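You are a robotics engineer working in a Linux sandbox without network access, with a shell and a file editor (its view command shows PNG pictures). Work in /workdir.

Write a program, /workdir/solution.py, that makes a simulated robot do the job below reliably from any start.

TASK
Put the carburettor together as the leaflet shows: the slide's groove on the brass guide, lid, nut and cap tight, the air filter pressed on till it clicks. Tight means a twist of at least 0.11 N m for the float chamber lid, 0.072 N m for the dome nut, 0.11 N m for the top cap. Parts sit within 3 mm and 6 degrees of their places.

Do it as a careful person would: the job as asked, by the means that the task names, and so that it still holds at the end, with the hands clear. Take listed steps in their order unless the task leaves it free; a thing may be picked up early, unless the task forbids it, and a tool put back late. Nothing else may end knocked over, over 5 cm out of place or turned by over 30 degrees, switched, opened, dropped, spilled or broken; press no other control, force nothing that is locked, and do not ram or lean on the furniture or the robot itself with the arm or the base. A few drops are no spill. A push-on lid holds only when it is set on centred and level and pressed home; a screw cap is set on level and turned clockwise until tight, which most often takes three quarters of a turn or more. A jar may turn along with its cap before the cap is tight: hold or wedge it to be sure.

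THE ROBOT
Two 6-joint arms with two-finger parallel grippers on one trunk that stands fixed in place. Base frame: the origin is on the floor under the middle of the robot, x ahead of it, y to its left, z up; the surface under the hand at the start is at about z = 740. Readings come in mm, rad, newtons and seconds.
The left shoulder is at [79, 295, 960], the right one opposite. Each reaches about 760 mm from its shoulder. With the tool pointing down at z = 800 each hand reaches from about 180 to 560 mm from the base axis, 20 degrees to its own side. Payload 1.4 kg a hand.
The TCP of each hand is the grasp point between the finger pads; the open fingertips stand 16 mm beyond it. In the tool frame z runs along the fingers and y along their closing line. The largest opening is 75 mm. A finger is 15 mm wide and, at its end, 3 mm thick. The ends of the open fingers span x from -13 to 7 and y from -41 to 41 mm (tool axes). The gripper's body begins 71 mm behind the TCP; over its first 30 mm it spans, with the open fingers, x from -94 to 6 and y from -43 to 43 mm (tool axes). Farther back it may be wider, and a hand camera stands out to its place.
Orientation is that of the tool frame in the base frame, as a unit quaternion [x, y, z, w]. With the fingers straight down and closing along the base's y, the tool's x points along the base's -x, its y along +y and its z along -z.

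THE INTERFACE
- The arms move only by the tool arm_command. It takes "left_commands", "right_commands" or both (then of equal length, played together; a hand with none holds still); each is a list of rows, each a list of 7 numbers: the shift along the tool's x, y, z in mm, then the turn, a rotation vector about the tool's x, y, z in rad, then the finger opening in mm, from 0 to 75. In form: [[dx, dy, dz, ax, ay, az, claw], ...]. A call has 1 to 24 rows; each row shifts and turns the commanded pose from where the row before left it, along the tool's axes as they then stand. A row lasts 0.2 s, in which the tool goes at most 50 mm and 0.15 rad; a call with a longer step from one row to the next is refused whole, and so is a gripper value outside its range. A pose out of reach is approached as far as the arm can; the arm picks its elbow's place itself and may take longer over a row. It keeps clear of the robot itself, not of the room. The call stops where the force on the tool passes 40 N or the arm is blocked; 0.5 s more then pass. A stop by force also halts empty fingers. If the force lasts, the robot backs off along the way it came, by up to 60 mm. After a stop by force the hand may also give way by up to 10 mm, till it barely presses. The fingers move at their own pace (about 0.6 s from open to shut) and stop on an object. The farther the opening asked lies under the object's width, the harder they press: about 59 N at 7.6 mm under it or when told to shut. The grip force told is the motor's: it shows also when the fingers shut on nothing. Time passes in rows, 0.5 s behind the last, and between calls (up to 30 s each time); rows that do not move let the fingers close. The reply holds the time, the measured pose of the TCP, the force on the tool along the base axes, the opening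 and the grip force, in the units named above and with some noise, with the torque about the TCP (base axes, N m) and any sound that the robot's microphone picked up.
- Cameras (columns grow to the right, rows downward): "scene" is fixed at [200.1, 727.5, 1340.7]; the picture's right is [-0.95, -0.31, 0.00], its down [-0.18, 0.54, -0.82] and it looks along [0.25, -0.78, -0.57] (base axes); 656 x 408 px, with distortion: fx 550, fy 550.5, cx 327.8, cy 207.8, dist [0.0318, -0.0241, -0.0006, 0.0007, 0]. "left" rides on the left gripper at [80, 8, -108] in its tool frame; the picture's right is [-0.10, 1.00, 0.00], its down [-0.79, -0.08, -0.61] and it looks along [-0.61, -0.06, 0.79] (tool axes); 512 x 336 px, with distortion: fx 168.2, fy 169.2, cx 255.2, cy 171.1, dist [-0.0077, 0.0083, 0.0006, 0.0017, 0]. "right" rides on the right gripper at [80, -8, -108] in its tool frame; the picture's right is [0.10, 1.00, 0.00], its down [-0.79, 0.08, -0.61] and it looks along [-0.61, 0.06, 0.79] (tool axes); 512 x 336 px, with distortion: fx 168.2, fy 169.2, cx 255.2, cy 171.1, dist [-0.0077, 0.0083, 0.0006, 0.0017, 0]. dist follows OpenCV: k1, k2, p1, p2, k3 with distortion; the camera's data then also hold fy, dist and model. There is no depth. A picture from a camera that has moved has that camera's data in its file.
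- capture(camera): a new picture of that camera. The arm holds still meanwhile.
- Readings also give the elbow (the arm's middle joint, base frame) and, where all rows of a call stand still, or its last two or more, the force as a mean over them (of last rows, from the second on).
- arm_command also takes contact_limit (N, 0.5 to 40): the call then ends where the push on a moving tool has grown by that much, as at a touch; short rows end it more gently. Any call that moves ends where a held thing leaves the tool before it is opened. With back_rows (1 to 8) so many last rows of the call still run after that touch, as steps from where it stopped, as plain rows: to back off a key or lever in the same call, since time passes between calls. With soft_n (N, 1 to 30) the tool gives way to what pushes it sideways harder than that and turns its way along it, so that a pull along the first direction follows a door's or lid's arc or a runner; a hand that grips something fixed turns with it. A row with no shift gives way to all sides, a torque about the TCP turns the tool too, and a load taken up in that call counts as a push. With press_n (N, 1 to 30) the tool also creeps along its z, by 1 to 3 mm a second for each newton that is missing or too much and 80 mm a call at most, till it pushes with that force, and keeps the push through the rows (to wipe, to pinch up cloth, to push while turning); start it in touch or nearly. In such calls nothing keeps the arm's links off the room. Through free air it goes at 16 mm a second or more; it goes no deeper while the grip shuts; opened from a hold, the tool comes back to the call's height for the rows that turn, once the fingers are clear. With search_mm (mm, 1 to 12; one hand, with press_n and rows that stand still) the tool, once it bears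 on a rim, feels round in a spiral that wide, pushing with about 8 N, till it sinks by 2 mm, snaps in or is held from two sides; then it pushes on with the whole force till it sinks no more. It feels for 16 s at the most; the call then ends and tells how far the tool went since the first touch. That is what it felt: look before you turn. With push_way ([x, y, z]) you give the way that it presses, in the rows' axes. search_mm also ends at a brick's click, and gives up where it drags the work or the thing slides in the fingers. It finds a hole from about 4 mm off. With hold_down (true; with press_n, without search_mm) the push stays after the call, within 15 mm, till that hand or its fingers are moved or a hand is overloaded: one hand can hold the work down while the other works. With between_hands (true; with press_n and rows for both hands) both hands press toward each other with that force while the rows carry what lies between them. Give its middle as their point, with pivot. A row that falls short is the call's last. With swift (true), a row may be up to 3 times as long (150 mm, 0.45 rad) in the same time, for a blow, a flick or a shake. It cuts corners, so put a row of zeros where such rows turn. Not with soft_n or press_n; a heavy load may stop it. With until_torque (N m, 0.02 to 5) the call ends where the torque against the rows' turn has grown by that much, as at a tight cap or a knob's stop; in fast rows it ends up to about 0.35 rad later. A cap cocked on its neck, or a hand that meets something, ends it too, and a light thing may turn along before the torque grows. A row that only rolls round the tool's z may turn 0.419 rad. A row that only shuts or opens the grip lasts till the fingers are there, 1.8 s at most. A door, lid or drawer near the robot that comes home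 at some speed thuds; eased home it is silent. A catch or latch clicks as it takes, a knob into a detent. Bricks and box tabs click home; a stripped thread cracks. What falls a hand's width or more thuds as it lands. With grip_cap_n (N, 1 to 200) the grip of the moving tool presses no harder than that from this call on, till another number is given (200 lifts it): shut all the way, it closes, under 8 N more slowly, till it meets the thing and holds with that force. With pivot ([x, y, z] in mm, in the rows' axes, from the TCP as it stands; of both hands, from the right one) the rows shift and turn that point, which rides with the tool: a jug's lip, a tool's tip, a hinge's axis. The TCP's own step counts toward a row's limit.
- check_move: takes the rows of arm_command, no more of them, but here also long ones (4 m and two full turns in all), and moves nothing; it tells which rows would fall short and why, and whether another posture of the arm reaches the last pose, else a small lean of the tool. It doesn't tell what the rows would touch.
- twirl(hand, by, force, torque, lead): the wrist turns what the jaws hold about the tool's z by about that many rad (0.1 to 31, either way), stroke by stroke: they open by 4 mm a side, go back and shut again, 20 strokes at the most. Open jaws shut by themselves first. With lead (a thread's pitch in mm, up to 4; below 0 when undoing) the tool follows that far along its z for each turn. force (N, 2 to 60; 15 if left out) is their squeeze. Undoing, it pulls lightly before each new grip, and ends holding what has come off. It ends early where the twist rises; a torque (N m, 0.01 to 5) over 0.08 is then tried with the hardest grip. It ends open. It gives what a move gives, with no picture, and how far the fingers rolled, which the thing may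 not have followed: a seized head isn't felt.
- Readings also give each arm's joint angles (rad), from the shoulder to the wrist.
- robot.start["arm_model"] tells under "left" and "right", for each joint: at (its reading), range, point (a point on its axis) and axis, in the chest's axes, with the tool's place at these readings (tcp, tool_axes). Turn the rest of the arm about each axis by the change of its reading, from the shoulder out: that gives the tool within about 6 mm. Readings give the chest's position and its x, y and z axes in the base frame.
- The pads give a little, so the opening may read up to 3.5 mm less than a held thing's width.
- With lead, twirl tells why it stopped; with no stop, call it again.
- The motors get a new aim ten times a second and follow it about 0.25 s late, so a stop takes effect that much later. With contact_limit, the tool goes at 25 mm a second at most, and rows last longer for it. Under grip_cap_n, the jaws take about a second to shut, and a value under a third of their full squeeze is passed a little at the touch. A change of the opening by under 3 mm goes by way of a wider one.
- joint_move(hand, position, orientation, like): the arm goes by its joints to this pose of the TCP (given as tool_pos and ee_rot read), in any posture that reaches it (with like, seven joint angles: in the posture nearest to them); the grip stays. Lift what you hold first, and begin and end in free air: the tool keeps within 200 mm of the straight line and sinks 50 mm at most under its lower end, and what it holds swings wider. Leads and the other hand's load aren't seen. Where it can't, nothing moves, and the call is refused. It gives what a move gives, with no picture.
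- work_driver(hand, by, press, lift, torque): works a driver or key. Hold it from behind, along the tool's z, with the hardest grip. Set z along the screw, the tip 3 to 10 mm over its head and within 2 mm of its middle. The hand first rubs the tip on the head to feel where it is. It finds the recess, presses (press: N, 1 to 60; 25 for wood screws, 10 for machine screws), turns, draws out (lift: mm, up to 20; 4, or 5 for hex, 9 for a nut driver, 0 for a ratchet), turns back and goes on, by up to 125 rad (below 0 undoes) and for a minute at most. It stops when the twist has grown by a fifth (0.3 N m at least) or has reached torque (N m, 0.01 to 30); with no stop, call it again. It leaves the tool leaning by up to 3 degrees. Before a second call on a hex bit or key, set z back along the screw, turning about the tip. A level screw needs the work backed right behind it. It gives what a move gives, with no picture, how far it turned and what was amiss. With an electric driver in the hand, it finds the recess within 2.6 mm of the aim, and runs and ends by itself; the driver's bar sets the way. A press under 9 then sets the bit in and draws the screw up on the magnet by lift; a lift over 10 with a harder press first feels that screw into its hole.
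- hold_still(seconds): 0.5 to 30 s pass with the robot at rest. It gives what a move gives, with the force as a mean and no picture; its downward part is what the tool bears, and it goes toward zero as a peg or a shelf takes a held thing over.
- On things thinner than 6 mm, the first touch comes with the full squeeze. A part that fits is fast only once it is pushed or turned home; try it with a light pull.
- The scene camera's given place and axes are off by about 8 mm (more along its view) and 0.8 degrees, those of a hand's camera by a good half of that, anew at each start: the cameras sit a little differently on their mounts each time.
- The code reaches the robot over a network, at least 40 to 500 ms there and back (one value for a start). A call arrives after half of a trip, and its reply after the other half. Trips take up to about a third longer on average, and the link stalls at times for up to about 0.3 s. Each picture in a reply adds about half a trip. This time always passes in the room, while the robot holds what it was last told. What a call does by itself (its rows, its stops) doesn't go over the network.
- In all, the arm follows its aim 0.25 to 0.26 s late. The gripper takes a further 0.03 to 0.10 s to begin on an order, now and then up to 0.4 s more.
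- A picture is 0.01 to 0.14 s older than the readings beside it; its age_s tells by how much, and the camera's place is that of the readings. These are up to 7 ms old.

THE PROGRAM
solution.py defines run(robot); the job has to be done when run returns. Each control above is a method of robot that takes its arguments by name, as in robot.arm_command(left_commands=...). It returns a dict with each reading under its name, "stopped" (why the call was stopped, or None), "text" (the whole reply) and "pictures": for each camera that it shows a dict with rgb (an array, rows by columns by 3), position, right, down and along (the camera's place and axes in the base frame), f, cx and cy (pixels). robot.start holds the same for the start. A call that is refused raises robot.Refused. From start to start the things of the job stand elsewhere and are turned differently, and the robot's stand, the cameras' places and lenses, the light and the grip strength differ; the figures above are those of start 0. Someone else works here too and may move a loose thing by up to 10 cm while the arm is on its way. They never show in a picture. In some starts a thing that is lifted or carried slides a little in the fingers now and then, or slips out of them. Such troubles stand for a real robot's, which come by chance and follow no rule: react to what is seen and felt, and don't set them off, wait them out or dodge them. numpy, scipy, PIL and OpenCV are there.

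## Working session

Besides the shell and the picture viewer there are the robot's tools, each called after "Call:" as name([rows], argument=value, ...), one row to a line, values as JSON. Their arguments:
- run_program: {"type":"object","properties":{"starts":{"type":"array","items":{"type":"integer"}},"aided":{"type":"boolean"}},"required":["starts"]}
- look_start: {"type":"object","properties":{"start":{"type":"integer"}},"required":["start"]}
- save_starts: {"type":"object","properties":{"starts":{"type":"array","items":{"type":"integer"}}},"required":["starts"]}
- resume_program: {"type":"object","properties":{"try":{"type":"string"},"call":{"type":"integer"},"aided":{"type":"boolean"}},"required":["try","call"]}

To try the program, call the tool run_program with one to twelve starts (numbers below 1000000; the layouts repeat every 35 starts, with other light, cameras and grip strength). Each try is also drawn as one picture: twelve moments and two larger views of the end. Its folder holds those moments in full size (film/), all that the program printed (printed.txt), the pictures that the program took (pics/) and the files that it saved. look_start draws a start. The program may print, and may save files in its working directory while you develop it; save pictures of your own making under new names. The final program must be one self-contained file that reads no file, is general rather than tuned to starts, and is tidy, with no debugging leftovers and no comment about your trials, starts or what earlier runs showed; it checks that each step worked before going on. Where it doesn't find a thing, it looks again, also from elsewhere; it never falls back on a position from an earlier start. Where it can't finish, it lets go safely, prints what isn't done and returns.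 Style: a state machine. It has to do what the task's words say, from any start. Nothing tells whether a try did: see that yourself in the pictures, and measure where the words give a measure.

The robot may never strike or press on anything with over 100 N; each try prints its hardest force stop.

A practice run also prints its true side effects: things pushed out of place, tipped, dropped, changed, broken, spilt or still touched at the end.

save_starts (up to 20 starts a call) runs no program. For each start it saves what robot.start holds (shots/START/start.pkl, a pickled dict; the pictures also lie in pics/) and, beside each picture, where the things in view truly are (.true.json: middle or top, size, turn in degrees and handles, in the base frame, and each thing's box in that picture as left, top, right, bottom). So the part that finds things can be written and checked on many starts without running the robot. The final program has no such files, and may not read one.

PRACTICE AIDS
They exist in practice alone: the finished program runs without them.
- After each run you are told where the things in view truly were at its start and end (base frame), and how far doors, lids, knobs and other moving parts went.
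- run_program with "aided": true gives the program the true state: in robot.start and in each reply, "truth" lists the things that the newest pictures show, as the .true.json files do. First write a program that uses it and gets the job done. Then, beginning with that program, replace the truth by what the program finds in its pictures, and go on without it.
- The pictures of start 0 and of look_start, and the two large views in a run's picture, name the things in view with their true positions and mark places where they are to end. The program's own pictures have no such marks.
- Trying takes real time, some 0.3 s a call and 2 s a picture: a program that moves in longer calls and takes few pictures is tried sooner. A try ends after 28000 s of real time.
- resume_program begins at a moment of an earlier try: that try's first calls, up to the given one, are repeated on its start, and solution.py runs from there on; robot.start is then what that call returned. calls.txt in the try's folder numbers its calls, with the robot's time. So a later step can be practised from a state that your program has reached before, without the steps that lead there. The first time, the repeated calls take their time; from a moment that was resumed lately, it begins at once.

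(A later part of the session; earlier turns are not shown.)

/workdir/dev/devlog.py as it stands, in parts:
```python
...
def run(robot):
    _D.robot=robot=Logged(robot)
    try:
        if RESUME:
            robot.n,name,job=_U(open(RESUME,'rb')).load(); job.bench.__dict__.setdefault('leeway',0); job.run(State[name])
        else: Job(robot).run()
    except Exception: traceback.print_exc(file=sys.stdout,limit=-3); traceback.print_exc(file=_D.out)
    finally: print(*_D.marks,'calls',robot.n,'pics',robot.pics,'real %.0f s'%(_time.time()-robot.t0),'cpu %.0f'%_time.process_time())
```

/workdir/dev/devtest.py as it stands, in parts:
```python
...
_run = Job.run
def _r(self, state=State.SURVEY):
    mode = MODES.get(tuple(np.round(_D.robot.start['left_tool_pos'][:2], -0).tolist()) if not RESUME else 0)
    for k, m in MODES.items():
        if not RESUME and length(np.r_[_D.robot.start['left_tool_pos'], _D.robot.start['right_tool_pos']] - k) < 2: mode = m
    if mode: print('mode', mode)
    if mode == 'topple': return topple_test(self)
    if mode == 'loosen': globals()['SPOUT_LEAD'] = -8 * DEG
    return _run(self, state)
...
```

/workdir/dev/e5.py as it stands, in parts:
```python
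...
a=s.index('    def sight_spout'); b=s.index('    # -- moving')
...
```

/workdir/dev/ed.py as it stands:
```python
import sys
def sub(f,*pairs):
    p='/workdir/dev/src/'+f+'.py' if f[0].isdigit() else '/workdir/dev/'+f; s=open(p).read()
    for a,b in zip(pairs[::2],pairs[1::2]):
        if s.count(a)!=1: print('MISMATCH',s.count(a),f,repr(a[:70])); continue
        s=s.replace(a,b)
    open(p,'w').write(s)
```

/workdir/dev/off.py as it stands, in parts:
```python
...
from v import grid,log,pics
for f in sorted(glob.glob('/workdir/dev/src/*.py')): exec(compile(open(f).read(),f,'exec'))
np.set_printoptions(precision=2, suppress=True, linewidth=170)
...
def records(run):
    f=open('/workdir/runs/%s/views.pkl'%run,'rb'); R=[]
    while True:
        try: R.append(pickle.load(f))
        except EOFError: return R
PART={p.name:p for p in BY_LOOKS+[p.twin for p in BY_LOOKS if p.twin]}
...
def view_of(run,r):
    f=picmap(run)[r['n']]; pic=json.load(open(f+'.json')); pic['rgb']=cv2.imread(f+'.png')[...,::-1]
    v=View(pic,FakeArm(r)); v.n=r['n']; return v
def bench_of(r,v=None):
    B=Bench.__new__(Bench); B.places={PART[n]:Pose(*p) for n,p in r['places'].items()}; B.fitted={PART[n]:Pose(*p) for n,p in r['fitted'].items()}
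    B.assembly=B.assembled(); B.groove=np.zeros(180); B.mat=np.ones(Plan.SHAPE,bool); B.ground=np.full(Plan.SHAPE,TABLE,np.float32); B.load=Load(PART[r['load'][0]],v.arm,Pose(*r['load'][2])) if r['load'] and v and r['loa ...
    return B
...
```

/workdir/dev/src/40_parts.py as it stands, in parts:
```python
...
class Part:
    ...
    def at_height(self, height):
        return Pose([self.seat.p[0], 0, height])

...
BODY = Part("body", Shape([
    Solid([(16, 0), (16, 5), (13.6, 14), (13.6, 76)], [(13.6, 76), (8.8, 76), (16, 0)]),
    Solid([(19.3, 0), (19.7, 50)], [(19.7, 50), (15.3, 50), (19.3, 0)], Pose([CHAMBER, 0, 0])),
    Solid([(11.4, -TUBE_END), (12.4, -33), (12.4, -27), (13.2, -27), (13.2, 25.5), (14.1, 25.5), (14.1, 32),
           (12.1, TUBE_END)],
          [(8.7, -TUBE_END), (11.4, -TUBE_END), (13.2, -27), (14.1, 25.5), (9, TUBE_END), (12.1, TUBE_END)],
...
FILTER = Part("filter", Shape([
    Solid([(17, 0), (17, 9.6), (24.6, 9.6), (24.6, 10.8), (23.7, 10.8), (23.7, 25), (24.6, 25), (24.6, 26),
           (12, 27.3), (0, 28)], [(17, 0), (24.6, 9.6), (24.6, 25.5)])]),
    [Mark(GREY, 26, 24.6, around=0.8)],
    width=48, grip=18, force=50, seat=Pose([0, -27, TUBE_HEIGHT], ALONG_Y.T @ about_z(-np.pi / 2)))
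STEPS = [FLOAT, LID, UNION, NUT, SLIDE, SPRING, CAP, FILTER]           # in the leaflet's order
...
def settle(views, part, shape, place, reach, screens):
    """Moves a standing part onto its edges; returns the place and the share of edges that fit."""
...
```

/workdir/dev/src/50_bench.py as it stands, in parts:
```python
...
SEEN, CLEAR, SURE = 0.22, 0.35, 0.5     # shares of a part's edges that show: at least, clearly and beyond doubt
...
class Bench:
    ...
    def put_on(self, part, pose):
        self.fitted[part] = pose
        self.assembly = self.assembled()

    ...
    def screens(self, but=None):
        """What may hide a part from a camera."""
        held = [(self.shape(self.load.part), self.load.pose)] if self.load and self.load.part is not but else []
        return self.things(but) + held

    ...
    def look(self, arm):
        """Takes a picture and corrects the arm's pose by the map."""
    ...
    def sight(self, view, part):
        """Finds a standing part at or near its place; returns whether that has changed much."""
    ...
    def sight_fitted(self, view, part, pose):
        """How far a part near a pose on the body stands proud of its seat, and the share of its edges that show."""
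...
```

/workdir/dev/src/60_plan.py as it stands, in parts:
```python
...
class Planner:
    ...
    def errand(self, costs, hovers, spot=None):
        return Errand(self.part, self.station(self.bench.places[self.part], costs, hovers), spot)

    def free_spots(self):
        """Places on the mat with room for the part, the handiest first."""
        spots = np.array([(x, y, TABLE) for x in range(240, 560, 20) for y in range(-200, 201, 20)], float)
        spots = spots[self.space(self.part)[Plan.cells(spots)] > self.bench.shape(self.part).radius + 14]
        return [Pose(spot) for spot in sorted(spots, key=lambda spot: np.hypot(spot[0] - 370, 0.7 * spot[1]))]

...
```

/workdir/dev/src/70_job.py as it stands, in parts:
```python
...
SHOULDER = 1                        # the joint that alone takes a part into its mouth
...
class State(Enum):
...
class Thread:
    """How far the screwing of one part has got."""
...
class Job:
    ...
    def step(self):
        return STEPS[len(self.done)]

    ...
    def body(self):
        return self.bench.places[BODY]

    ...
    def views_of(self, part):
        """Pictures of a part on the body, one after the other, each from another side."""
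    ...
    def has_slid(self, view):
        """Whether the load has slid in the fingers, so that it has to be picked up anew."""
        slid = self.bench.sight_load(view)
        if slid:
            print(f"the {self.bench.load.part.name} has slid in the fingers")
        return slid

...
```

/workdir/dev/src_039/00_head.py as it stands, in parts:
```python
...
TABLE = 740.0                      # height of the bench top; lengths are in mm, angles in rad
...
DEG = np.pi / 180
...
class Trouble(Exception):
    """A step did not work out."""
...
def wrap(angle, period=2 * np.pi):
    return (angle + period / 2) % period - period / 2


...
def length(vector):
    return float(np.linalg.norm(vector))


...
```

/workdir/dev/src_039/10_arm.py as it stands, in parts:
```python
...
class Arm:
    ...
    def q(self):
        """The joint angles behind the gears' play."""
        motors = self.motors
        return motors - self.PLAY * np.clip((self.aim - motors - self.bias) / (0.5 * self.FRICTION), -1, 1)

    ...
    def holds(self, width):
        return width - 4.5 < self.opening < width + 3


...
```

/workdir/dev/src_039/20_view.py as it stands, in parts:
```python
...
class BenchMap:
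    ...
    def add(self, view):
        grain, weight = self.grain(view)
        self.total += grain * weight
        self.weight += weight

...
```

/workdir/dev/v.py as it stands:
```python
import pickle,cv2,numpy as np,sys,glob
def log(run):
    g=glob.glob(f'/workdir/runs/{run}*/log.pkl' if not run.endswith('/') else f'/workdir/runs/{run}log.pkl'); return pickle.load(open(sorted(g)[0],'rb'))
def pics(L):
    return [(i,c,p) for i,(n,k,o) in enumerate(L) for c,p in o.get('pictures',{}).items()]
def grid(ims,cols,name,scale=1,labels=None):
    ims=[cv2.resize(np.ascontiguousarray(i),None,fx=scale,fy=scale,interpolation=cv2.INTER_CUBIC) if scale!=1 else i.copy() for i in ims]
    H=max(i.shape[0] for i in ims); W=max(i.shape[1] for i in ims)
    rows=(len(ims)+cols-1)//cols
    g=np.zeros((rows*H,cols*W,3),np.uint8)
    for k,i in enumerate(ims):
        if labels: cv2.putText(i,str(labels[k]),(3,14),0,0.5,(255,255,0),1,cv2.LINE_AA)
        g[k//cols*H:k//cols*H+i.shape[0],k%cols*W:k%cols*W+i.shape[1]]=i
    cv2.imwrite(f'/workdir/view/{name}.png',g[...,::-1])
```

```bash
cd /workdir/runs; awk '$1>=523 && $1<=700' 040_start48/log.txt | grep -v "groove\|search" | cut -c1-150 | head -90
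```

```text
 523  1119    sight body [-0.3 -0.1  0.6] 0.45 vs(7.2 2.4 0.0 y1)
 523  1119    CHECKED slide proud 29.1 share 0.40 TRUE(sli 302,35 z24 y119 t0) TRUE(bod 307,15 z0 y117 t0)
 523  1119 CHOOSE spring
 523  1119    errand spring right lean 0 None
 523  1119 FETCH spring
 527  1132    sight spring [ 0.1 -0.2  0. ] 0.61 vs(8.1 2.4 0.0)
 529  1136    sight spring [-0.6  0.6  0. ] 0.70 vs(7.5 3.0 0.0)
 535  1146    grip miss [ 0.7 -0.3  1.2] opening 11.9
 539  1151    load spring [-0.   0.1  0. ] 0.41 vs(7.7 2.0 0.1) 
 539  1151 CARRY spring
 542  1160    load spring [-0.1  0.2 -0. ] 0.52 vs(5.9 2.5 1.1) 
 542  1160    sight body [-0.4  0.   0.1] 0.61 vs(6.8 2.4 0.0 y1)
 542  1160 AIM spring
 544  1162    load spring [-0.   0.1 -0. ] 0.47 vs(5.7 2.8 0.8) 
 544  1162    sight body [-0.   0.2 -0.1] 0.60 vs(6.8 2.7 0.0 y1)
 544  1162    aim [0.6 1.7 7.8]
 554  1177    sight body [ 0.2 -0.1  0. ] 0.58 vs(6.9 2.6 0.0 y1)
 554  1177    aim [ 2.  -1.8  6.4]
 561  1187    sight body [ 0.   0.  -0.1] 0.59 vs(6.9 2.6 0.0 y1)
 561  1187    aim [ 1.3 -1.4  5.5]
 561  1187 INSERT spring
 562  1189    edged 1.0 [1.  0.5 0.3]
 563  1191    edged 3.0 [1.4 0.6 0.2]
 564  1193    edged 5.0 [0.9 0.3 0.2]
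 565  1195    edged 7.0 [1.7 0.8 0.2]
 566  1197    edged 9.0 [1.5 0.7 0.1]
 566  1197    entered [1.5 0.7 0.1]
 570  1202    inserted [-1.5  4.3 -3. ] vs(5.4 0.9 -1.0 TILT9)
 571  1204 AIM spring
 573  1206    load spring [-0.   0.1  0. ] 0.18 vs(6.0 1.3 -1.2 TILT11) 
 573  1206    sight body [-0.7  0.6  0.7] 0.56 vs(6.4 2.3 0.0 y0)
 573  1206    aim [ 2.9 -0.5  8.8]
 577  1212    sight body [ 0.  -0.1 -0. ] 0.64 vs(6.4 2.2 0.0 y0)
 577  1212    aim [ 0.9 -3.  10.7]
 580  1215    sight body [-0.1  0.1  0. ] 0.63 vs(6.3 2.2 0.0 y0)
 580  1215    aim [ 1.1 -1.9  6.8]
 580  1215 INSERT spring
 581  1218    edged 1.0 [-0.9  1.1 -2.2]
 581  1218    entered [-0.9  1.1 -2.2]
 585  1224    inserted [-4.6  4.2 -5.8] vs(5.7 -1.1 -2.8 TILT21)
 586  1226 AIM spring
 588  1228    load spring [ 6.   0.2 -0. ] 0.29 vs(5.3 -6.0 -5.6 TILT23) SLID
 588  1228    sight body [-0.  0. -0.] 0.64 vs(6.3 2.3 0.0 y0)
 589  1230 SET_DOWN spring
 598  1249    stood [ 359.9 -165.9  734.2]
 602  1253    sight spring [-1.7 -1.2  0. ] 0.56 vs(7.3 2.9 9.0 TILT90)
 602  1253 CHOOSE spring
 602  1253    errand spring right lean 0 None
 602  1253 FETCH spring
 604  1256    sight spring [0.1 0.1 0. ] 0.60 vs(7.4 3.0 9.0 TILT90)
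 606  1259    sight spring [-3.2 -1.9  0. ] 0.55 vs(4.1 1.1 9.0 TILT90)
 612  1270    grip miss [-0.4 -0.3 -0.9] opening 0.0
 612  1270 TROUBLE FETCH the fingers shut to 0 mm on the spring
 612  1270 RECOVER spring
 617  1277 CHOOSE spring
 617  1277    errand spring right lean 0 None
 617  1277 FETCH spring
 619  1279    sight spring [1.4 0.8 0. ] 0.64 vs(5.5 1.9 9.0 TILT90)
 621  1282    sight spring [-1.3 -0.8  0. ] 0.51 vs(4.3 1.1 9.0 TILT90)
 625  1290    grip miss [ 1.   0.4 -0.2] opening 0.2
 625  1290 TROUBLE FETCH the fingers shut to 0 mm on the spring
 625  1290 RECOVER spring
 630  1297 CHOOSE spring
 630  1297 SURVEY spring
 664  1404    12 views [('body', 'vs(6.4 2.5 0.0 y0)'), ('filter', 'vs(8.4 4.2 0.0)'), ('cap', 'vs(5.3 4.2 0.5)'), ('toppled spring', 'vs(8 3 tilt 90 
 664  1404 CHOOSE spring
 664  1404    errand toppled spring right lean 50 None
 664  1404 FETCH spring
 667  1427    sight toppled spring [-0.2 -0.1  0.7] 0.80 vs(7 3 tilt 90 yaw -61 mine -150)
 669  1430    sight toppled spring [-3.8 -2.4 -0.8] 0.80 vs(4 1 tilt 90 yaw -61 mine -151)
 671  1435    grip miss [ 0.5 -0.5  0.8] opening 11.4
 674  1439 SET_DOWN spring
 685  1468    stood [ 352.9 -169.2  745.9]
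 689  1472    sight spring [ 5.  -1.2  0. ] 0.55 vs(6.8 2.7 0.0)
 689  1472 CHOOSE spring
 689  1472    errand spring right lean 0 None
 689  1472 FETCH spring
 692  1481    sight spring [ 1.4 -0.4  0. ] 0.47 vs(8.2 2.2 0.0)
 694  1484    sight spring [-0.4  0.6  0. ] 0.62 vs(7.8 2.8 0.0)
 697  1490    grip miss [-0.2 -0.2  1. ] opening 11.4
```

```bash
cd /workdir/dev; cat > t70.py <<'E'
from off import *
S={}
for run in sorted(glob.glob('/workdir/runs/040_start*')):
    run=run.split('/')[-1]; seen=set()
    for r in records(run):
        if r['state']!='CHECK' or r['step'] in seen or 'body' not in r['places']: continue
        seen.add(r['step']); v=view_of(run,r); B=bench_of(r,v); part=PART[r['step']]
        B.places[BODY]=settle([v],BODY,B.assembly,B.places[BODY],4,B.screens(BODY))[0]
        S.setdefault((part.name,'there'),[]).append(B.sight_fitted(v,part,part.seat)[1])
        if part is not FILTER:
            nx=STEPS[STEPS.index(part)+1]; S.setdefault((nx.name,'absent'),[]).append(B.sight_fitted(v,nx,nx.at_height(nx.mouth-nx.depth) if nx.thread else nx.seat)[1])
for k in sorted(S): print(k,np.sort(S[k]))
E
python t70.py
```

```text
('cap', 'absent') [0.07 0.11 0.12 0.13 0.13 0.13 0.15 0.17 0.17 0.18 0.24]
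('cap', 'there') [0.5  0.5  0.52 0.58 0.61 0.63 0.69 0.71 0.73 0.73 0.77]
('filter', 'absent') [0.06 0.07 0.09 0.1  0.11 0.11 0.13 0.13 0.14 0.17 0.19]
('filter', 'there') [0.42 0.42 0.43 0.44 0.45 0.45 0.46 0.46 0.47 0.5  0.51]
('float', 'there') [0. 0. 0. 0. 0. 0. 0. 0. 0. 0. 0. 0.]
('lid', 'absent') [0.13 0.17 0.18 0.18 0.19 0.19 0.2  0.22 0.22 0.23 0.23 0.31]
('lid', 'there') [0.55 0.57 0.59 0.61 0.63 0.66 0.68 0.73 0.75 0.76 0.77 0.78]
('nut', 'absent') [0.11 0.17 0.17 0.17 0.17 0.2  0.22 0.22 0.22 0.24 0.25 0.27]
('nut', 'there') [0.22 0.22 0.5  0.55 0.57 0.6  0.68 0.69 0.79 0.81 0.82]
('slide', 'absent') [0. 0. 0. 0. 0. 0. 0. 0. 0. 0. 0.]
('slide', 'there') [0. 0. 0. 0. 0. 0. 0. 0. 0. 0. 0.]
('spring', 'absent') [0.07 0.1  0.15 0.17 0.18 0.19 0.21 0.21 0.29 0.3  0.42]
('spring', 'there') [0.18 0.24 0.25 0.27 0.27 0.28 0.32 0.32 0.37 0.37 0.46]
('union', 'absent') [0.16 0.17 0.17 0.17 0.18 0.2  0.2  0.21 0.22 0.26 0.28 0.29]
('union', 'there') [0.55 0.56 0.61 0.61 0.63 0.64 0.66 0.67 0.67 0.68 0.73 0.84]
```

```bash
cd /workdir/dev; cat > e2.py <<'E'
from ed import sub
sub('70_job',
'''    INSPECT = auto() ''','''    LOOK_IN = auto()        # see whether a lost part has got onto the body
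    INSPECT = auto() ''',
'''        if missing:
            raise Trouble(f"the {missing[0].name} is not found")
''','''        if BODY in missing:
            raise Trouble("the body is not found")
        if missing:
            return State.LOOK_IN
''',
'''    def next_viewpoint(self):''','''    def look_in(self):
        bench, part = self.bench, self.step
        pose = part.at_height(part.mouth - part.depth) if part.thread else part.seat
        if all(bench.sight_fitted(view, part, pose)[1] < CLEAR + 0.1 for view in self.views_of(part)):
            raise Trouble(f"the {part.name} is not found")
        bench.put_on(part, pose)
        self.thread = Thread()
        return State.CHOOSE

    def next_viewpoint(self):''',
'''        q[SHOULDER] += 7 / self''','''        q[SHOULDER] += OVER_MOUTH / self''',
'''ASIDE = 2.7 ''','''OVER_MOUTH = 9.0                    # a part is lined up so far over its mouth, where no thread can catch it
ASIDE = 2.7 ''',
'''            view = bench.look(arm)
            slid = look == 0 and self.has_slid(view)
            if bench.sight(view, BODY) or slid:
''','''            view, before = bench.look(arm), self.body
            slid = look == 0 and self.has_slid(view)
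            moved = bench.sight(view, BODY)
            if self.step.thread and length(self.body.p - before.p) > 3 and self.aside < ASIDE:
                return State.INSERT         # the thread has caught already and drags the body along
            if moved or slid:
''')
E
python e2.py; cat src/00_head.py; sed -n 95,258p src/20_view.py
```

```text
"""Assembles the carburettor with two soft arms that are steered by their hand cameras."""
import re
from dataclasses import dataclass, field
from enum import Enum, auto

import cv2
import numpy as np
from scipy import sparse
from scipy.sparse.linalg import spsolve
from scipy.spatial import ConvexHull
from scipy.spatial.transform import Rotation

TABLE = 740.0                      # height of the bench top; lengths are in mm, angles in rad
UP = np.array([0.0, 0.0, 1.0])
DEG = np.pi / 180
LEVER = 200.0                      # mm that one rad counts for where shifts and turns are mixed


class Trouble(Exception):
    """A step did not work out."""


# ---------------------------------------------------------------- geometry

def turn(vector):
    return cv2.Rodrigues(np.asarray(vector, float))[0]


def turn_vector(matrix):
    return Rotation.from_matrix(matrix).as_rotvec()


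def about_z(angle):
    """The rotation about the vertical by one angle, or by each of many."""
    cosine, sine, zero = np.cos(angle), np.sin(angle), np.zeros(np.shape(angle))
    return np.moveaxis([[cosine, -sine, zero], [sine, cosine, zero], [zero, zero, zero + 1]], (0, 1), (-2, -1))


def wrap(angle, period=2 * np.pi):
    return (angle + period / 2) % period - period / 2


def unit(vectors):
    return vectors / np.maximum(np.linalg.norm(vectors, axis=-1, keepdims=True), 1e-9)


def length(vector):
    return float(np.linalg.norm(vector))


def heading(vector):
    return float(np.arctan2(vector[1], vector[0]))


def circle(radius, height, count):
    angle = np.linspace(0, 2 * np.pi, count, endpoint=False)
    return np.c_[radius * np.cos(angle), radius * np.sin(angle), np.full(count, height)]


def disc(radius):
    return cv2.getStructuringElement(cv2.MORPH_ELLIPSE, (2 * radius + 1,) * 2)


def blur(image, sigma):
    return cv2.GaussianBlur(image, (0, 0), sigma)


class Pose:
    """A place p and an orientation R, or a row of them."""

    def __init__(self, p=(0, 0, 0), R=None):
        self.p = np.array(p, float)
        self.R = np.eye(3) if R is None else np.array(R, float)

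    def __matmul__(self, other):
        return Pose(self.p + (self.R @ other.p[..., None])[..., 0], self.R @ other.R)

    def __call__(self, points):
        return np.asarray(points, float) @ np.swapaxes(self.R, -1, -2) + (self.p[:, None] if self.p.ndim > 1 else self.p)

    def __getitem__(self, index):
        return Pose(self.p[index], self.R[index])

    def inverse(self):
        return Pose(-self.R.T @ self.p, self.R.T)

    def shifted(self, shift):
        return Pose(self.p + shift, self.R)

    def raised(self, height):
        return self.shifted(np.multiply.outer(height, UP))

    def stepped(self, step):
        """This pose after a step of six numbers: a shift, and a turn times LEVER."""
        return Pose(self.p + step[:3], turn(step[3:] / LEVER) @ self.R)

    def step_to(self, other):
        return np.r_[other.p - self.p, LEVER * turn_vector(other.R @ self.R.T)]

    def turned_about(self, point, vector):
        R = turn(vector)
        return Pose(point + R @ (self.p - point), R @ self.R)

    @property
    def yaw(self):
        return heading(self.R[:, 0])

    @property
    def tilt(self):
        return float(np.arccos(np.clip(self.R[2, 2], -1, 1)))


def standing(x, y, yaw=0.0):
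    return Pose([x, y, TABLE], about_z(yaw))


def tool_axes(yaw, lean=0.0):
    """Fingers down with the camera looking along yaw; a lean swings the fingertips that way."""
    return about_z(yaw) @ turn([0, -lean, 0]) @ np.diag([-1.0, 1.0, -1.0])


        depth = (a * np.arange(shape[1]) + b * np.arange(shape[0])[:, None] + c).astype(np.float32)
        flat[depth < 10] = 0
        return flat, np.maximum(depth, 10)


class BenchMap:
    """The grain of mat and bench top at 1 mm a cell; it tells where a camera truly is."""

    CORNER, SHAPE, PATCH = np.array([100, -400]), (700, 800), 15

    def __init__(self):
        self.clear()

    def clear(self):
        self.total = np.zeros(self.SHAPE, np.float32)
        self.weight = np.zeros(self.SHAPE, np.float32)

    def grain(self, view):
        mask = cv2.erode(view.bench, np.ones((5, 5), np.uint8)).astype(np.float32)
        both, depth = view.from_above(np.dstack([view.light, mask]), self.CORNER, self.SHAPE)
        coarse = np.sqrt(depth ** 3 / (view.pose.p[2] - TABLE)) / view.K[0, 0]
        mask = ((both[..., 1] > 0.99) & (coarse < 2.4)).astype(np.float32)
        light = both[..., 0] * mask
        detail = blur(light, 1) / (blur(mask, 1) + 1e-4) - blur(light, 4) / (blur(mask, 4) + 1e-4)
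        return np.tanh(detail / 0.03) * mask, (mask / np.maximum(coarse, 0.8) ** 3).astype(np.float32)

    def add(self, view):
        grain, weight = self.grain(view)
        self.total += grain * weight
        self.weight += weight

    def match(self, view, reach):
        """Map cells that the view shows, and the camera's rays to them."""
        grain, weight = self.grain(view)
        known, half = self.total / (self.weight + 1e-6), self.PATCH
        shared = cv2.blur(((weight > 0) & (self.weight > 0)).astype(np.float32), (2 * half + 1,) * 2)
        cells, found = [], []
        for i, j in 48 + 16 * np.argwhere(shared[48:-48:16, 48:-48:16] > 0.6):
            wide = half + reach
            fit = cv2.matchTemplate(grain[i - wide:i + wide + 1, j - wide:j + wide + 1],
                                    known[i - half:i + half + 1, j - half:j + half + 1], cv2.TM_CCORR_NORMED)
            a, b = np.unravel_index(fit.argmax(), fit.shape)
            if fit[a, b] < 0.4 or not (0 < a < 2 * reach and 0 < b < 2 * reach):
                continue
            n = fit[a - 1:a + 2, b - 1:b + 2].astype(float)
            mixed = (n[0, 2] + n[2, 0] - n[0, 0] - n[2, 2]) / 4
            bend = np.array([[2 * n[1, 1] - n[0, 1] - n[2, 1], mixed], [mixed, 2 * n[1, 1] - n[1, 0] - n[1, 2]]])
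            if np.linalg.eigvalsh(bend)[0] > 0.02:
                fine = np.linalg.solve(bend, [(n[2, 1] - n[0, 1]) / 2, (n[1, 2] - n[1, 0]) / 2])
                cells.append([i, j])
                found.append(fine + [i + a - reach, j + b - reach])
        cells, found = (np.c_[np.reshape(c, (-1, 2)) + self.CORNER, np.full(len(c), TABLE)] for c in (cells, found))
        return cells, unit((found - view.pose.p) @ view.pose.R)

    def locate(self, view, reaches):
        """Moves the view to where it fits the map; returns how many patches agree."""
        expected, agree = view.pose, 0
        doubt = reaches[0] / 3
        for reach in reaches:
            cells, rays = self.match(view, reach)
            if len(cells) < 8:
                break
            for scale in np.geomspace(reach / 2, 0.4, 10):
                miss, slope = ray_misses(view.pose.p, rays @ view.pose.R.T, cells)
                size = np.linalg.norm(miss, axis=1)
                weight = 1 / (1 + (size / scale) ** 2) / max(scale, 0.6)
                A = (slope * weight[:, None, None]).reshape(-1, 6)
                pull = A.T @ (miss * weight[:, None]).ravel() + expected.step_to(view.pose) / doubt ** 2
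                view.pose = view.pose.stepped(-np.linalg.solve(A.T @ A + np.eye(6) / doubt ** 2, pull))
            agree = int((size < 0.3 + reaches[0] / 25).sum())
            agree *= agree > 0.3 * len(size)
        if agree < 12:
            view.pose = expected
            return 0
        return agree


def ray_misses(origins, rays, points):
    """By how much rays miss their points, and how that changes with a step of the camera."""
    to_point = points - origins
    distance = np.linalg.norm(to_point, axis=1)
    across = unit(np.cross(rays, [0.0, 1.0, 0.3]))
    basis = np.stack([across, np.cross(rays, across)], 1) * (LEVER / distance)[:, None, None]
    miss = np.einsum("nij,nj->ni", basis, to_point)
    basis = basis - miss[:, :, None] * (to_point / distance[:, None] ** 2)[:, None, :]
    return miss, -np.concatenate([basis, np.cross(to_point[:, None, :], basis) / LEVER], 2)


# How far the joints' zeros and the camera's mount may be off, and how far a pose strays from the model.
ERROR_SPREAD = np.array([1.5, 1.5, 2, 8, 4, 8, 0.3, 0.3, 0.3, 0.7, 0.7, 0.7, 9, 2.5, 3])
ERRORS, POSE_SPREAD = len(ERROR_SPREAD), 0.5


def model_miss(view):
    """How far a view lies from its arm's model, and how that changes with the arm's errors."""
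    arm = view.arm
    camera = arm.model_camera(view.q)
    tool, J = arm.jacobian(view.q + arm.offsets, camera.p - arm.errors[12:])
    return camera.step_to(view.pose), -np.hstack([J / LEVER, np.kron(np.eye(2), tool.R), np.eye(6, 3)])


def adjust_bundle(views, arms, bench):
    """Fits the views' poses, the map's patches and the arms' errors to each other."""
    matches = [bench.match(view, 5) for view in views]
    owner = np.concatenate([np.full(len(cells), i) for i, (cells, _) in enumerate(matches)])
    spots, spot = np.unique(np.vstack([cells for cells, _ in matches]), axis=0, return_inverse=True)
    rays = np.vstack([rays for _, rays in matches])
    first_arm, first_spot = 6 * len(views), 6 * len(views) + ERRORS * len(arms)
    size = first_spot + 2 * len(spots)
    columns = np.c_[6 * owner[:, None] + np.arange(6), first_spot + 2 * spot.reshape(-1, 1) + np.arange(2)]
    index = (np.repeat(np.arange(2 * len(owner)), 8), np.repeat(columns, 2, 0).ravel())
    for scale in (2.0, 1.0, 0.6, 0.4, 0.3, 0.3):
        origins, axes = np.array([v.pose.p for v in views]), np.array([v.pose.R for v in views])
        miss, slope = ray_misses(origins[owner], np.einsum("nij,nj->ni", axes[owner], rays), spots[spot.ravel()])
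        weight = 1 / np.sqrt(1 + (miss ** 2).sum(1) / scale ** 2) / 0.4
        slope = np.concatenate([slope, -slope[:, :, :2]], 2) * weight[:, None, None]
        blocks = [sparse.coo_matrix((slope.ravel(), index), (2 * len(owner), size))]
        misses = [(miss * weight[:, None]).ravel()]
        for i, view in enumerate(views):
            block, at = np.zeros((6, size)), first_arm + ERRORS * arms.index(view.arm)
            off, block[:, at:at + ERRORS] = model_miss(view)
            block[:, 6 * i:6 * i + 6] = np.eye(6)
            blocks.append(sparse.coo_matrix(block / POSE_SPREAD))
            misses.append(off / POSE_SPREAD)
        for k, arm in enumerate(arms):
            blocks.append(sparse.diags(1 / ERROR_SPREAD, first_arm + ERRORS * k, (ERRORS, size)))
            misses.append(arm.errors / ERROR_SPREAD)
        A = sparse.vstack(blocks).tocsr()
        step = -spsolve((A.T @ A + 1e-5 * sparse.eye(size)).tocsc(), A.T @ np.concatenate(misses))
        for i, view in enumerate(views):
            view.pose = view.pose.stepped(step[6 * i:6 * i + 6])
        for k, arm in enumerate(arms):
            arm.errors = arm.errors + step[first_arm + ERRORS * k:first_arm + ERRORS * (k + 1)]
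        spots[:, :2] += step[first_spot:].reshape(-1, 2)
    bench.clear()
    for view in views:
        bench.add(view)


def calibrate(views, arms, bench):
    """Builds the map from the views and learns both arms' errors; returns the views that fit."""
    bench.clear()
    for view in views:
        view.pose = view.arm.model_camera(view.q)
    waiting = sorted(views, key=lambda view: -(bench.grain(view)[1] > 0).sum())
    placed = [waiting.pop(0)]
    bench.add(placed[0])
    for _ in range(3):
        for view in list(waiting):
            kin = [other for other in placed if other.arm is view.arm] or placed
            other = min(kin, key=lambda other: length(other.pose.step_to(view.pose)))
            view.pose = view.arm.model_camera(view.q)
            if other.arm is view.arm:
                view.pose = other.pose @ other.arm.model_camera(other.q).inverse() @ view.pose
            if bench.locate(view, (32, 16, 8)):
                waiting.remove(view)
                placed.append(view)
                bench.add(view)
                if len(placed) in (3, 7):
                    adjust_bundle(placed, arms, bench)
        adjust_bundle(placed, arms, bench)
    return placed
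```

```bash
cd /workdir/dev; sed -n 1,94p src/30_shape.py; sed -n 113,240p src/40_parts.py
```

```text
# ---------------------------------------------------------------- fitting outlines

class Solid:
    """A turned shape: its outline of (radius, height) from the foot up, and the circles that show."""

    def __init__(self, outline, rims=(), at=None):
        self.radii, self.heights = np.array(outline, float).T
        self.heights = self.heights + 1e-6 * np.arange(len(outline))
        self.rims, self.at = rims, at or Pose()
        rings = []
        for ends in zip(outline, outline[1:]):
            for radius, height in np.linspace(*ends, int(length(np.subtract(*ends)) / 4) + 2):
                rings.append(circle(radius, height, int(1.6 * radius) + 3))
        self.skin = self.at(np.vstack(rings))

    def moved(self, pose):
        return Solid(np.c_[self.radii, self.heights], self.rims, pose @ self.at)

    def holds(self, points, margin=0.3):
        local = (points - self.at.p) @ self.at.R
        height = local[..., 2]
        return ((height > self.heights[0] + margin) & (height < self.heights[-1] - margin)
                & (np.hypot(local[..., 0], local[..., 1]) < np.interp(height, self.heights, self.radii) - margin))

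    def edges(self, eye):
        """Points and tangents of the rims and of the outline as seen from eye."""
        eye = self.at.inverse()(eye)
        points, tangents = [np.zeros((0, 3))], [np.zeros((0, 3))]
        for radius, height in self.rims:
            points.append(circle(radius, height, int(12 + 2.6 * radius)))
            tangents.append(unit(np.cross(UP, points[-1])))
        for i in range(len(self.radii) - 1):
            out, up = np.diff(self.radii[i:i + 2])[0], np.diff(self.heights[i:i + 2])[0]
            if up < 0.5:
                continue
            count = int(np.ceil(np.hypot(out, up) / 1.5))
            share = (np.arange(count) + 0.5) / count
            radius, height = self.radii[i] + out * share, self.heights[i] + up * share
            cosine = (radius + out / up * (eye[2] - height)) / max(np.hypot(*eye[:2]), 1e-6)
            radius, height, cosine = (values[np.abs(cosine) < 1] for values in (radius, height, cosine))
            for side in (-1, 1):
                angle = heading(eye) + side * np.arccos(cosine)
                points.append(np.c_[radius * np.cos(angle), radius * np.sin(angle), height])
                tangents.append(unit(np.c_[out * np.cos(angle), out * np.sin(angle), np.full(len(angle), up)]))
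        return self.at(np.vstack(points)), np.vstack(tangents) @ self.at.R.T


class Shape:
    """Solids that move together."""

    STEPS = np.array([0.7, 1.5, 2.5, 4, 6, 8, 11, 14, 18, 23, 29, 36, 44, 54, 66, 80])

    def __init__(self, solids):
        self.solids = solids
        self.skin = np.vstack([solid.skin for solid in solids])
        self.radius = float(np.hypot(*self.skin[:, :2].T).max())
        self.height = float(self.skin[:, 2].max())

    def hides(self, points, eye):
        probes = points[:, None] + unit(eye - points)[:, None] * self.STEPS[:, None]
        return np.any([solid.holds(probes).any(1) for solid in self.solids], 0)

    def edges(self, eye):
        points, tangents = (np.vstack(values) for values in zip(*[solid.edges(eye) for solid in self.solids]))
        seen = ~self.hides(points, eye)
        return points[seen], tangents[seen]


def seen_edges(view, shape, pose, screens=()):
    """A shape's visible edge points, their pixels and their normals in a view."""
    points, tangents = shape.edges(pose.inverse()(view.pose.p))
    world = pose(points)
    pixels = view.project(world)
    along = unit(view.project(world + 0.2 * tangents @ pose.R.T) - pixels)
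    seen = view.shows(world)
    for screen, place in screens:
        if length((place.p - pose.p)[:2]) < screen.radius + shape.radius + 80:
            seen &= ~screen.hides(place.inverse()(world), place.inverse()(view.pose.p))
    return points[seen], pixels[seen], np.c_[-along[seen, 1], along[seen, 0]]


def edge_strength(view, pixels, normals):
    """How sharply the colour changes across the normals, and along them."""
    slopes = view.sample(view.slopes[0], pixels), view.sample(view.slopes[1], pixels)
    x, y = normals[..., :1], normals[..., 1:]
    return (np.linalg.norm(slopes[0] * x + slopes[1] * y, axis=-1),
            np.linalg.norm(slopes[1] * x - slopes[0] * y, axis=-1))


def edge_score(view, pixels, normals):
    across, along = edge_strength(view, pixels, normals)
    return np.tanh(across / 0.1) - np.tanh(along / 0.1)


FLOAT.may_topple(90 * DEG, 13, 13)
LID.may_topple(130 * DEG, 9.4, 15)
NUT.may_topple(90 * DEG, 8, 7)
SLIDE.may_topple(90 * DEG, 15, 9)
SPRING.may_topple(90 * DEG, 15, 7)
CAP.may_topple(127 * DEG, 5, 12)
FILTER.may_topple(90 * DEG, 18, 14)


# ---------------------------------------------------------------- finding parts

def colour_scores(views, masks, marks, places):
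    """How well the marks' colours show with the part at each of the places."""
    score = 0
    for mark in marks:
        points, sums, counts = places(mark.points), 0, 0
        for view, free in zip(views, masks):
            pixels = view.project(points)
            nearness = (200 / np.linalg.norm(places.p - view.pose.p, axis=1))[:, None] ** 2
            weight = view.sample(free, pixels) * nearness
            sums, counts = sums + view.likeness(mark.colour, pixels) * weight, counts + weight
        inside, around = (sums[:, part].sum(1) / (counts[:, part].sum(1) + 0.5) for part in (slice(7), slice(7, 15)))
        score = score + np.maximum(inside - mark.around * around, 0) / len(marks)
    return score


def turned_places(centres, yaws):
    """Upright poses at each centre with each yaw."""
    return Pose(np.repeat(centres, len(yaws), 0), about_z(np.tile(yaws, len(centres))))


def peaks(scores, keys, apart, count=10):
    """The indices of the best scores whose keys lie apart."""
    scores, found = scores.copy(), []
    while len(found) < count and scores.max(initial=0) > 0.08:
        found.append(scores.argmax())
        scores[np.linalg.norm(keys - keys[found[-1]], axis=1) < apart] = 0
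    return found


def best_on_edges(views, shape, places, reach, screens):
    """Those eight of the places at which the shape lies best on edges, each shifted to where it does."""
    options = []
    for place in places:
        others = shifted_by(place, level_shifts(reach, 1.4))
        totals = edge_totals(nearest_views(views, place.p, 3), shape, place, others, screens)
        options.append((totals.max(), others[totals.argmax()]))
    return joined([places[:0]] + [place[None] for _, place in sorted(options, key=lambda option: option[0])[-8:]])


def moves_of(place, part, reach, cell):
    """A place shifted every way and, if the part's turn shows, turned about each of its marks."""
    pivots = sorted({mark.x for mark in part.marks if part.lopsided})
    turns = [turned_by(place, np.arange(-24, 25) * DEG, place([x, 0, 0])) for x in pivots]
    return joined([shifted_by(place, level_shifts(reach, cell))] + turns)


def settle(views, part, shape, place, reach, screens):
    """Moves a standing part onto its edges; returns the place and the share of edges that fit."""
    place = best_of(views, shape, place, moves_of(place, part, reach, 1.2), screens)
    for _ in range(5 * part.lopsided):
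        before, place = place, best_of(views, shape, place, moves_of(place, part, 3.2, 0.8), screens)
        if length(before.step_to(place) * [1, 1, 0, 0, 0, 0.2]) < 1:
            break
    return refine(views, shape, place, LEVEL_TURNED if part.lopsided else LEVEL, screens=screens)


def find(views, part, shape, centres, known):
    """The likeliest place of a standing part among the centres, the share of its edges that fit, and how sure it is."""
    best = (None, 0.0, 0.0)
    if not len(centres):
        return best
    masks = [view.free_of(known) for view in views]
    places = turned_places(centres, [0.0])
    scores = colour_scores(views, masks, [mark for mark in part.marks if mark.x == 0], places)
    places = places[peaks(scores, centres, 14, 4 if part.righted else 60 if part.lopsided else 10)]
    if part.righted:
        places = best_on_edges(views, shape, turned_places(places.p, np.arange(0, 360, 15) * DEG), 7, known)
    elif part.lopsided and len(places.p):
        places = best_on_edges(views, Shape(shape.solids[:1]), places, 11, known)
        turns = [turned_by(place, np.arange(0, 360, 6) * DEG) for place in places]
        turns = [row[peaks(colour_scores(views, masks, part.marks, row), row.R[:, 0], 0.4, 4)] for row in turns]
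        places = best_on_edges(views, shape, joined(turns), 3, known)
    for place in places:
        near = nearest_views(views, place.p + UP * shape.height / 2)
        place, share = settle(near, part, shape, place, 7 if part.righted else 3 + shape.radius / 8, known)
        sure = share * colour_scores(views, masks, part.marks, place[None])[0]
        best = max(best, (place, share, sure), key=lambda found: found[2])
        if DEBUG is not None: DEBUG.append((part.name, place, share, sure)) #dev
    return best


def nearest_views(views, point, count=5):
    return sorted((view for view in views if view.shows(point[None])[0]),
                  key=lambda view: length(view.pose.p - point))[:count]


def groove_scores(view, place, screens=()):
    """How much a view speaks for each turn of the slide, in steps of 2 degrees from its present one.

    The groove shows as a dark bar down the side and, less clearly, as a notch in the top."""
    free, eye = view.free_of(screens), place.inverse()(view.pose.p) - 30 * UP

    def ring(radius, height):
        """How much darker and redder each point is than those to its sides, and whether it is in sight."""
        pixels = view.project(place(circle(radius, height, 180)))
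        dark, red = -view.sample(view.light, pixels), view.sample(view.red, pixels)
        return [tone - np.maximum(np.roll(tone, 14), np.roll(tone, -14)) for tone in (dark, red)] + [
            view.sample(free, pixels) > 0.9]

    rim, level = circle(7.8, 0, 180), eye * [1, 1, 0]
    facing = np.clip(2.5 * (unit(rim) @ unit(level) - 0.35), 0, 1)
    bars = [np.tanh((darker - 0.2) / 0.25) * seen for darker, _, seen in (ring(8.5, z) for z in range(8, 25, 4))]
    darker, redder, seen = ring(7.8, 30)
    past_nipple = rim + np.outer(np.clip(-rim @ level / (level @ level), 0, 3 / eye[2]), level)
    seen &= np.linalg.norm(past_nipple, axis=1) > 4.8
    notch = np.maximum(np.tanh((darker + 3 * redder) / 0.4), -0.2) * (seen & np.roll(seen, 14) & np.roll(seen, -14))
    return (np.mean(bars, 0) * facing + 0.4 * notch) * min((200 / length(eye + 30 * UP)) ** 2, 1.3)


def groove_turn(scores):
    """The turn that the scores speak for, and by how much it beats any other."""
    scores = sum(np.roll(scores, shift) for shift in range(-3, 4)) / 7
    best = scores.argmax()
    return wrap(best * 2 * DEG), scores[best] - np.roll(scores, -best)[15:-15].max()
```

```bash
cd /workdir/dev; python - <<'E'
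import re
p='src/20_view.py'; s=open(p).read()
i=s.index('def adjust_bundle'); head,tail=s[:i],s[i:]
tail=re.sub(r'\bbench\b','bench_map',tail)
open(p,'w').write(head+tail)
from ed import sub
sub('00_head','''"""Assembles the carburettor with two soft arms that are steered by their hand cameras."""
''','''"""Assembles the carburettor with two soft arms that are steered by their hand cameras.

The hand cameras first map the grain of the bench, which calibrates the arms and later tells where each hand
truly is. Parts are found by their colours and outlines. Each one is lined up over its seat by sight and
lowered in. A screwed part is tight when the whole body, pressed onto the mat, turns along with it. The filter
is pressed on against the other hand till it clicks. The state machine is the class Job, at the end.
"""
''',
'''        return np.asarray(points, float) @ np.swapaxes(self.R, -1, -2) + (self.p[:, None] if self.p.ndim > 1 else self.p)
''','''        origin = self.p[:, None] if self.p.ndim > 1 else self.p
        return np.asarray(points, float) @ np.swapaxes(self.R, -1, -2) + origin
''')
E
cat > /workdir/dev/final.py <<'E'
import glob,re,ast,collections
s=''.join(open(f).read() for f in sorted(glob.glob('/workdir/dev/src/*.py')))
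s='\n'.join(l for l in s.split('\n') if not l.rstrip().endswith('#dev'))
s=re.sub(r'\n+(# -{20,})',r'\n\n\n\1',s); s=re.sub(r'\n{4,}','\n\n\n',s).rstrip()+'\n'
open('/workdir/solution.py','w').write(s); T=ast.parse(s)
for i,l in enumerate(s.split('\n'),1):
    if len(l)>120 or l!=l.rstrip(): print('long/space',i,len(l),l[:60])
use=collections.Counter(); defs=[]
for n in ast.walk(T):
    if isinstance(n,ast.Name): use[n.id]+=isinstance(n.ctx,ast.Load); defs+=[n.id]*isinstance(n.ctx,ast.Store)
    if isinstance(n,ast.Attribute): use[n.attr]+=isinstance(n.ctx,ast.Load); defs+=[n.attr]*isinstance(n.ctx,ast.Store)
    if isinstance(n,(ast.FunctionDef,ast.ClassDef)): defs.append(n.name)
    if isinstance(n,ast.alias): defs.append(n.asname or n.name)
    if isinstance(n,ast.FunctionDef):
        loads={m.id for m in ast.walk(n) if isinstance(m,ast.Name) and isinstance(m.ctx,ast.Load)}
        un=[a for a in [m.id for m in ast.walk(n) if isinstance(m,ast.Name) and isinstance(m.ctx,ast.Store)]+[a.arg for a in n.args.args] if a not in loads and a not in('_','self')]
        if un: print('unused in',n.name,un)
print('never read:',sorted({d for d in defs if not use[d] and not d.startswith('_') and not use[d.upper()]}))
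import builtins; known=set(defs)|set(dir(builtins))|{a.arg for n in ast.walk(T) if isinstance(n,ast.arguments) for a in n.args+[x for x in(n.vararg,n.kwarg) if x]}|{n.name for n in ast.walk(T) if isinstance(n,ast.ExceptHandler)}
print('undefined:',{n.id for n in ast.walk(T) if isinstance(n,ast.Name)}-known); print(len(s.split('\n')),'lines')
E
python final.py
```

```text
long/space 2227 125         wishes = [(self.errand.spot or self.origin, False)] 
never read: []
undefined: set()
2623 lines
```

```bash
cd /workdir/dev; grep -n "\.tilt\|period\|wrap(.*, .*)" ../solution.py | cut -c1-140; python - <<'E'
import ast,collections
T=ast.parse(open('/workdir/solution.py').read())
attr=collections.Counter(n.attr for n in ast.walk(T) if isinstance(n,ast.Attribute) and isinstance(n.ctx,ast.Load))
for c in T.body:
    if isinstance(c,ast.ClassDef):
        for f in c.body:
            if isinstance(f,ast.FunctionDef) and not attr[f.name] and not f.name.startswith('__'): print(c.name,f.name)
calls=collections.defaultdict(list)
for n in ast.walk(T):
    if isinstance(n,ast.Call): calls[getattr(n.func,'attr',getattr(n.func,'id',None))].append(n)
for f in ast.walk(T):
    if isinstance(f,ast.FunctionDef) and f.args.defaults and f.name!='__init__':
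        a=[x.arg for x in f.args.args if x.arg not in('self','cls')]
        for i in range(len(a)-len(f.args.defaults),len(a)):
            if not any(len(c.args)>i or any(k.arg==a[i] for k in c.keywords) or any(isinstance(x,ast.Starred) for x in c.args) for c in calls[f.name]): print('default never overridden',f.name,a[i])
E
```

```text
45:def wrap(angle, period=2 * np.pi):
46:    return (angle + period / 2) % period - period / 2
1281:    return wrap(best * 2 * DEG), scores[best] - np.roll(scores, -best)[15:-15].max()
Pose tilt
Job survey
Job choose
Job look_in
Job inspect
Job fetch
Job set_down
Job carry
Job reach
Job regrip
Job screw
Job loosen
Job straighten
Job brace
Job push_on
Job release
Job check
Job recover
Job finish
default never overridden wrap period
default never overridden refine expected
default never overridden from_above height
default never overridden holds margin
default never overridden run state
```

```bash
cd /workdir/dev; cat > e3.py <<'E'
from ed import sub
sub('00_head','''def wrap(angle, period=2 * np.pi):
    return (angle + period / 2) % period - period / 2''','''def wrap(angle):
    return (angle + np.pi) % (2 * np.pi) - np.pi''',
'''
    @property
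    def tilt(self):
        return float(np.arccos(np.clip(self.R[2, 2], -1, 1)))
''','')
sub('30_shape','pose, spread, expected=None, axes','pose, spread, axes',
'''    spread tells how far it may stray from expected along''','''    spread tells how far it may stray from the pose along''',
'''    expected = expected or pose
''','''    expected = pose
''','''    def holds(self, points, margin=0.3):
        local = (points - self.at.p) @ self.at.R
        height = local[..., 2]
''','''    def holds(self, points):
        local, margin = (points - self.at.p) @ self.at.R, 0.3
        height = local[..., 2]
''')
sub('20_view','corner, shape, height=TABLE, cell=1.0','corner, shape, cell=1.0','''The image laid on a level plane;''','The image laid on the bench top;','[0, 0, height]])','[0, 0, TABLE]])')
sub('70_job','''        wishes = [(self.errand.spot or self.origin, False)] + [(spot, True) for spot in [self.origin, *planner.free_spots()]]
''','''        wishes = [(self.errand.spot or self.origin, False)]
        wishes += [(spot, True) for spot in [self.origin, *planner.free_spots()]]
''',"(180 - self.errand.grasp.pose.tilt / DEG)","(180 - np.arccos(self.errand.grasp.pose.R[2, 2]) / DEG)",
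'''    def run(self, state=State.SURVEY):
        while state''','''    def run(self):
        state = State.SURVEY
        state = self.__dict__.pop('resume', state) #dev
        while state''')
E
python e3.py; sed -i "s/job.run(State\[name\])/job.resume=State[name]; job.run()/" devlog.py; cat devtest.py | grep -n "run\|tilt"; python final.py; grep -n "refine(" src/*.py | cut -c1-150
```

```text
35:                note('   errand', job.errand.part.name, job.errand.grasp.arm.side, 'lean %.0f' % (180 - job.errand.grasp.pose.tilt / DEG), job.errand.spot and job.errand.spot.p)
42:_run = Job.run
50:    return _run(self, state)
51:Job.run = _r
never read: []
undefined: set()
2621 lines
src/30_shape.py:146:def refine(views, shape, pose, spread, axes=np.eye(3), screens=(), reaches=(2.5, 1.5, 1.5, 1, 1)):
src/40_parts.py:177:    return refine(views, shape, place, LEVEL_TURNED if part.lopsided else LEVEL, screens=screens)
src/50_bench.py:282:        pose, share = refine([view], shape, poses[totals.argmax()], (3, 0.3, 0, 0, 0, 0), axes=axes)
src/50_bench.py:286:            pose, share = refine([view], shape, known, (0.1, 0.3, 0, 0, 0, 0), axes=axes, reaches=(1, 1))
src/50_bench.py:288:            pose, share = refine([view], shape, pose, (0.5, 0.3, 0, 0, 0, 20))
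src/50_bench.py:299:        pose, share = refine([view], part.shape, pose, (0, 0, 5, 0, 0, 0), axes=pose.R, screens=screens)
src/50_bench.py:307:        body = refine([view], Shape(stack + [ring]), body, (3, 3, 0, 0, 0, 0), reaches=(1.5, 1, 1))[0]
```

```bash
cd /workdir/dev; sed -n 40,52p devtest.py; sed -i 's/def _r(self, state=State.SURVEY):/def _r(self):/; s/return _run(self, state)/return _run(self)/; s/job.errand.grasp.pose.tilt/np.arccos(job.errand.grasp.pose.R[2,2])/' devtest.py; sed -n 43,44p devtest.py; python final.py; python -m py_compile ../solution.py; rm -rf ../__pycache__; cp ../solution.py final_041.py
```

```text
    globals()['SPOUT_LEAD'] = 1 * DEG; return _loosen(self)
Job.loosen = _lo
_run = Job.run
def _r(self, state=State.SURVEY):
    mode = MODES.get(tuple(np.round(_D.robot.start['left_tool_pos'][:2], -0).tolist()) if not RESUME else 0)
    for k, m in MODES.items():
        if not RESUME and length(np.r_[_D.robot.start['left_tool_pos'], _D.robot.start['right_tool_pos']] - k) < 2: mode = m
    if mode: print('mode', mode)
    if mode == 'topple': return topple_test(self)
    if mode == 'loosen': globals()['SPOUT_LEAD'] = -8 * DEG
    return _run(self, state)
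Job.run = _r
def _r(self):
    mode = MODES.get(tuple(np.round(_D.robot.start['left_tool_pos'][:2], -0).tolist()) if not RESUME else 0)
never read: []
undefined: set()
2621 lines
```

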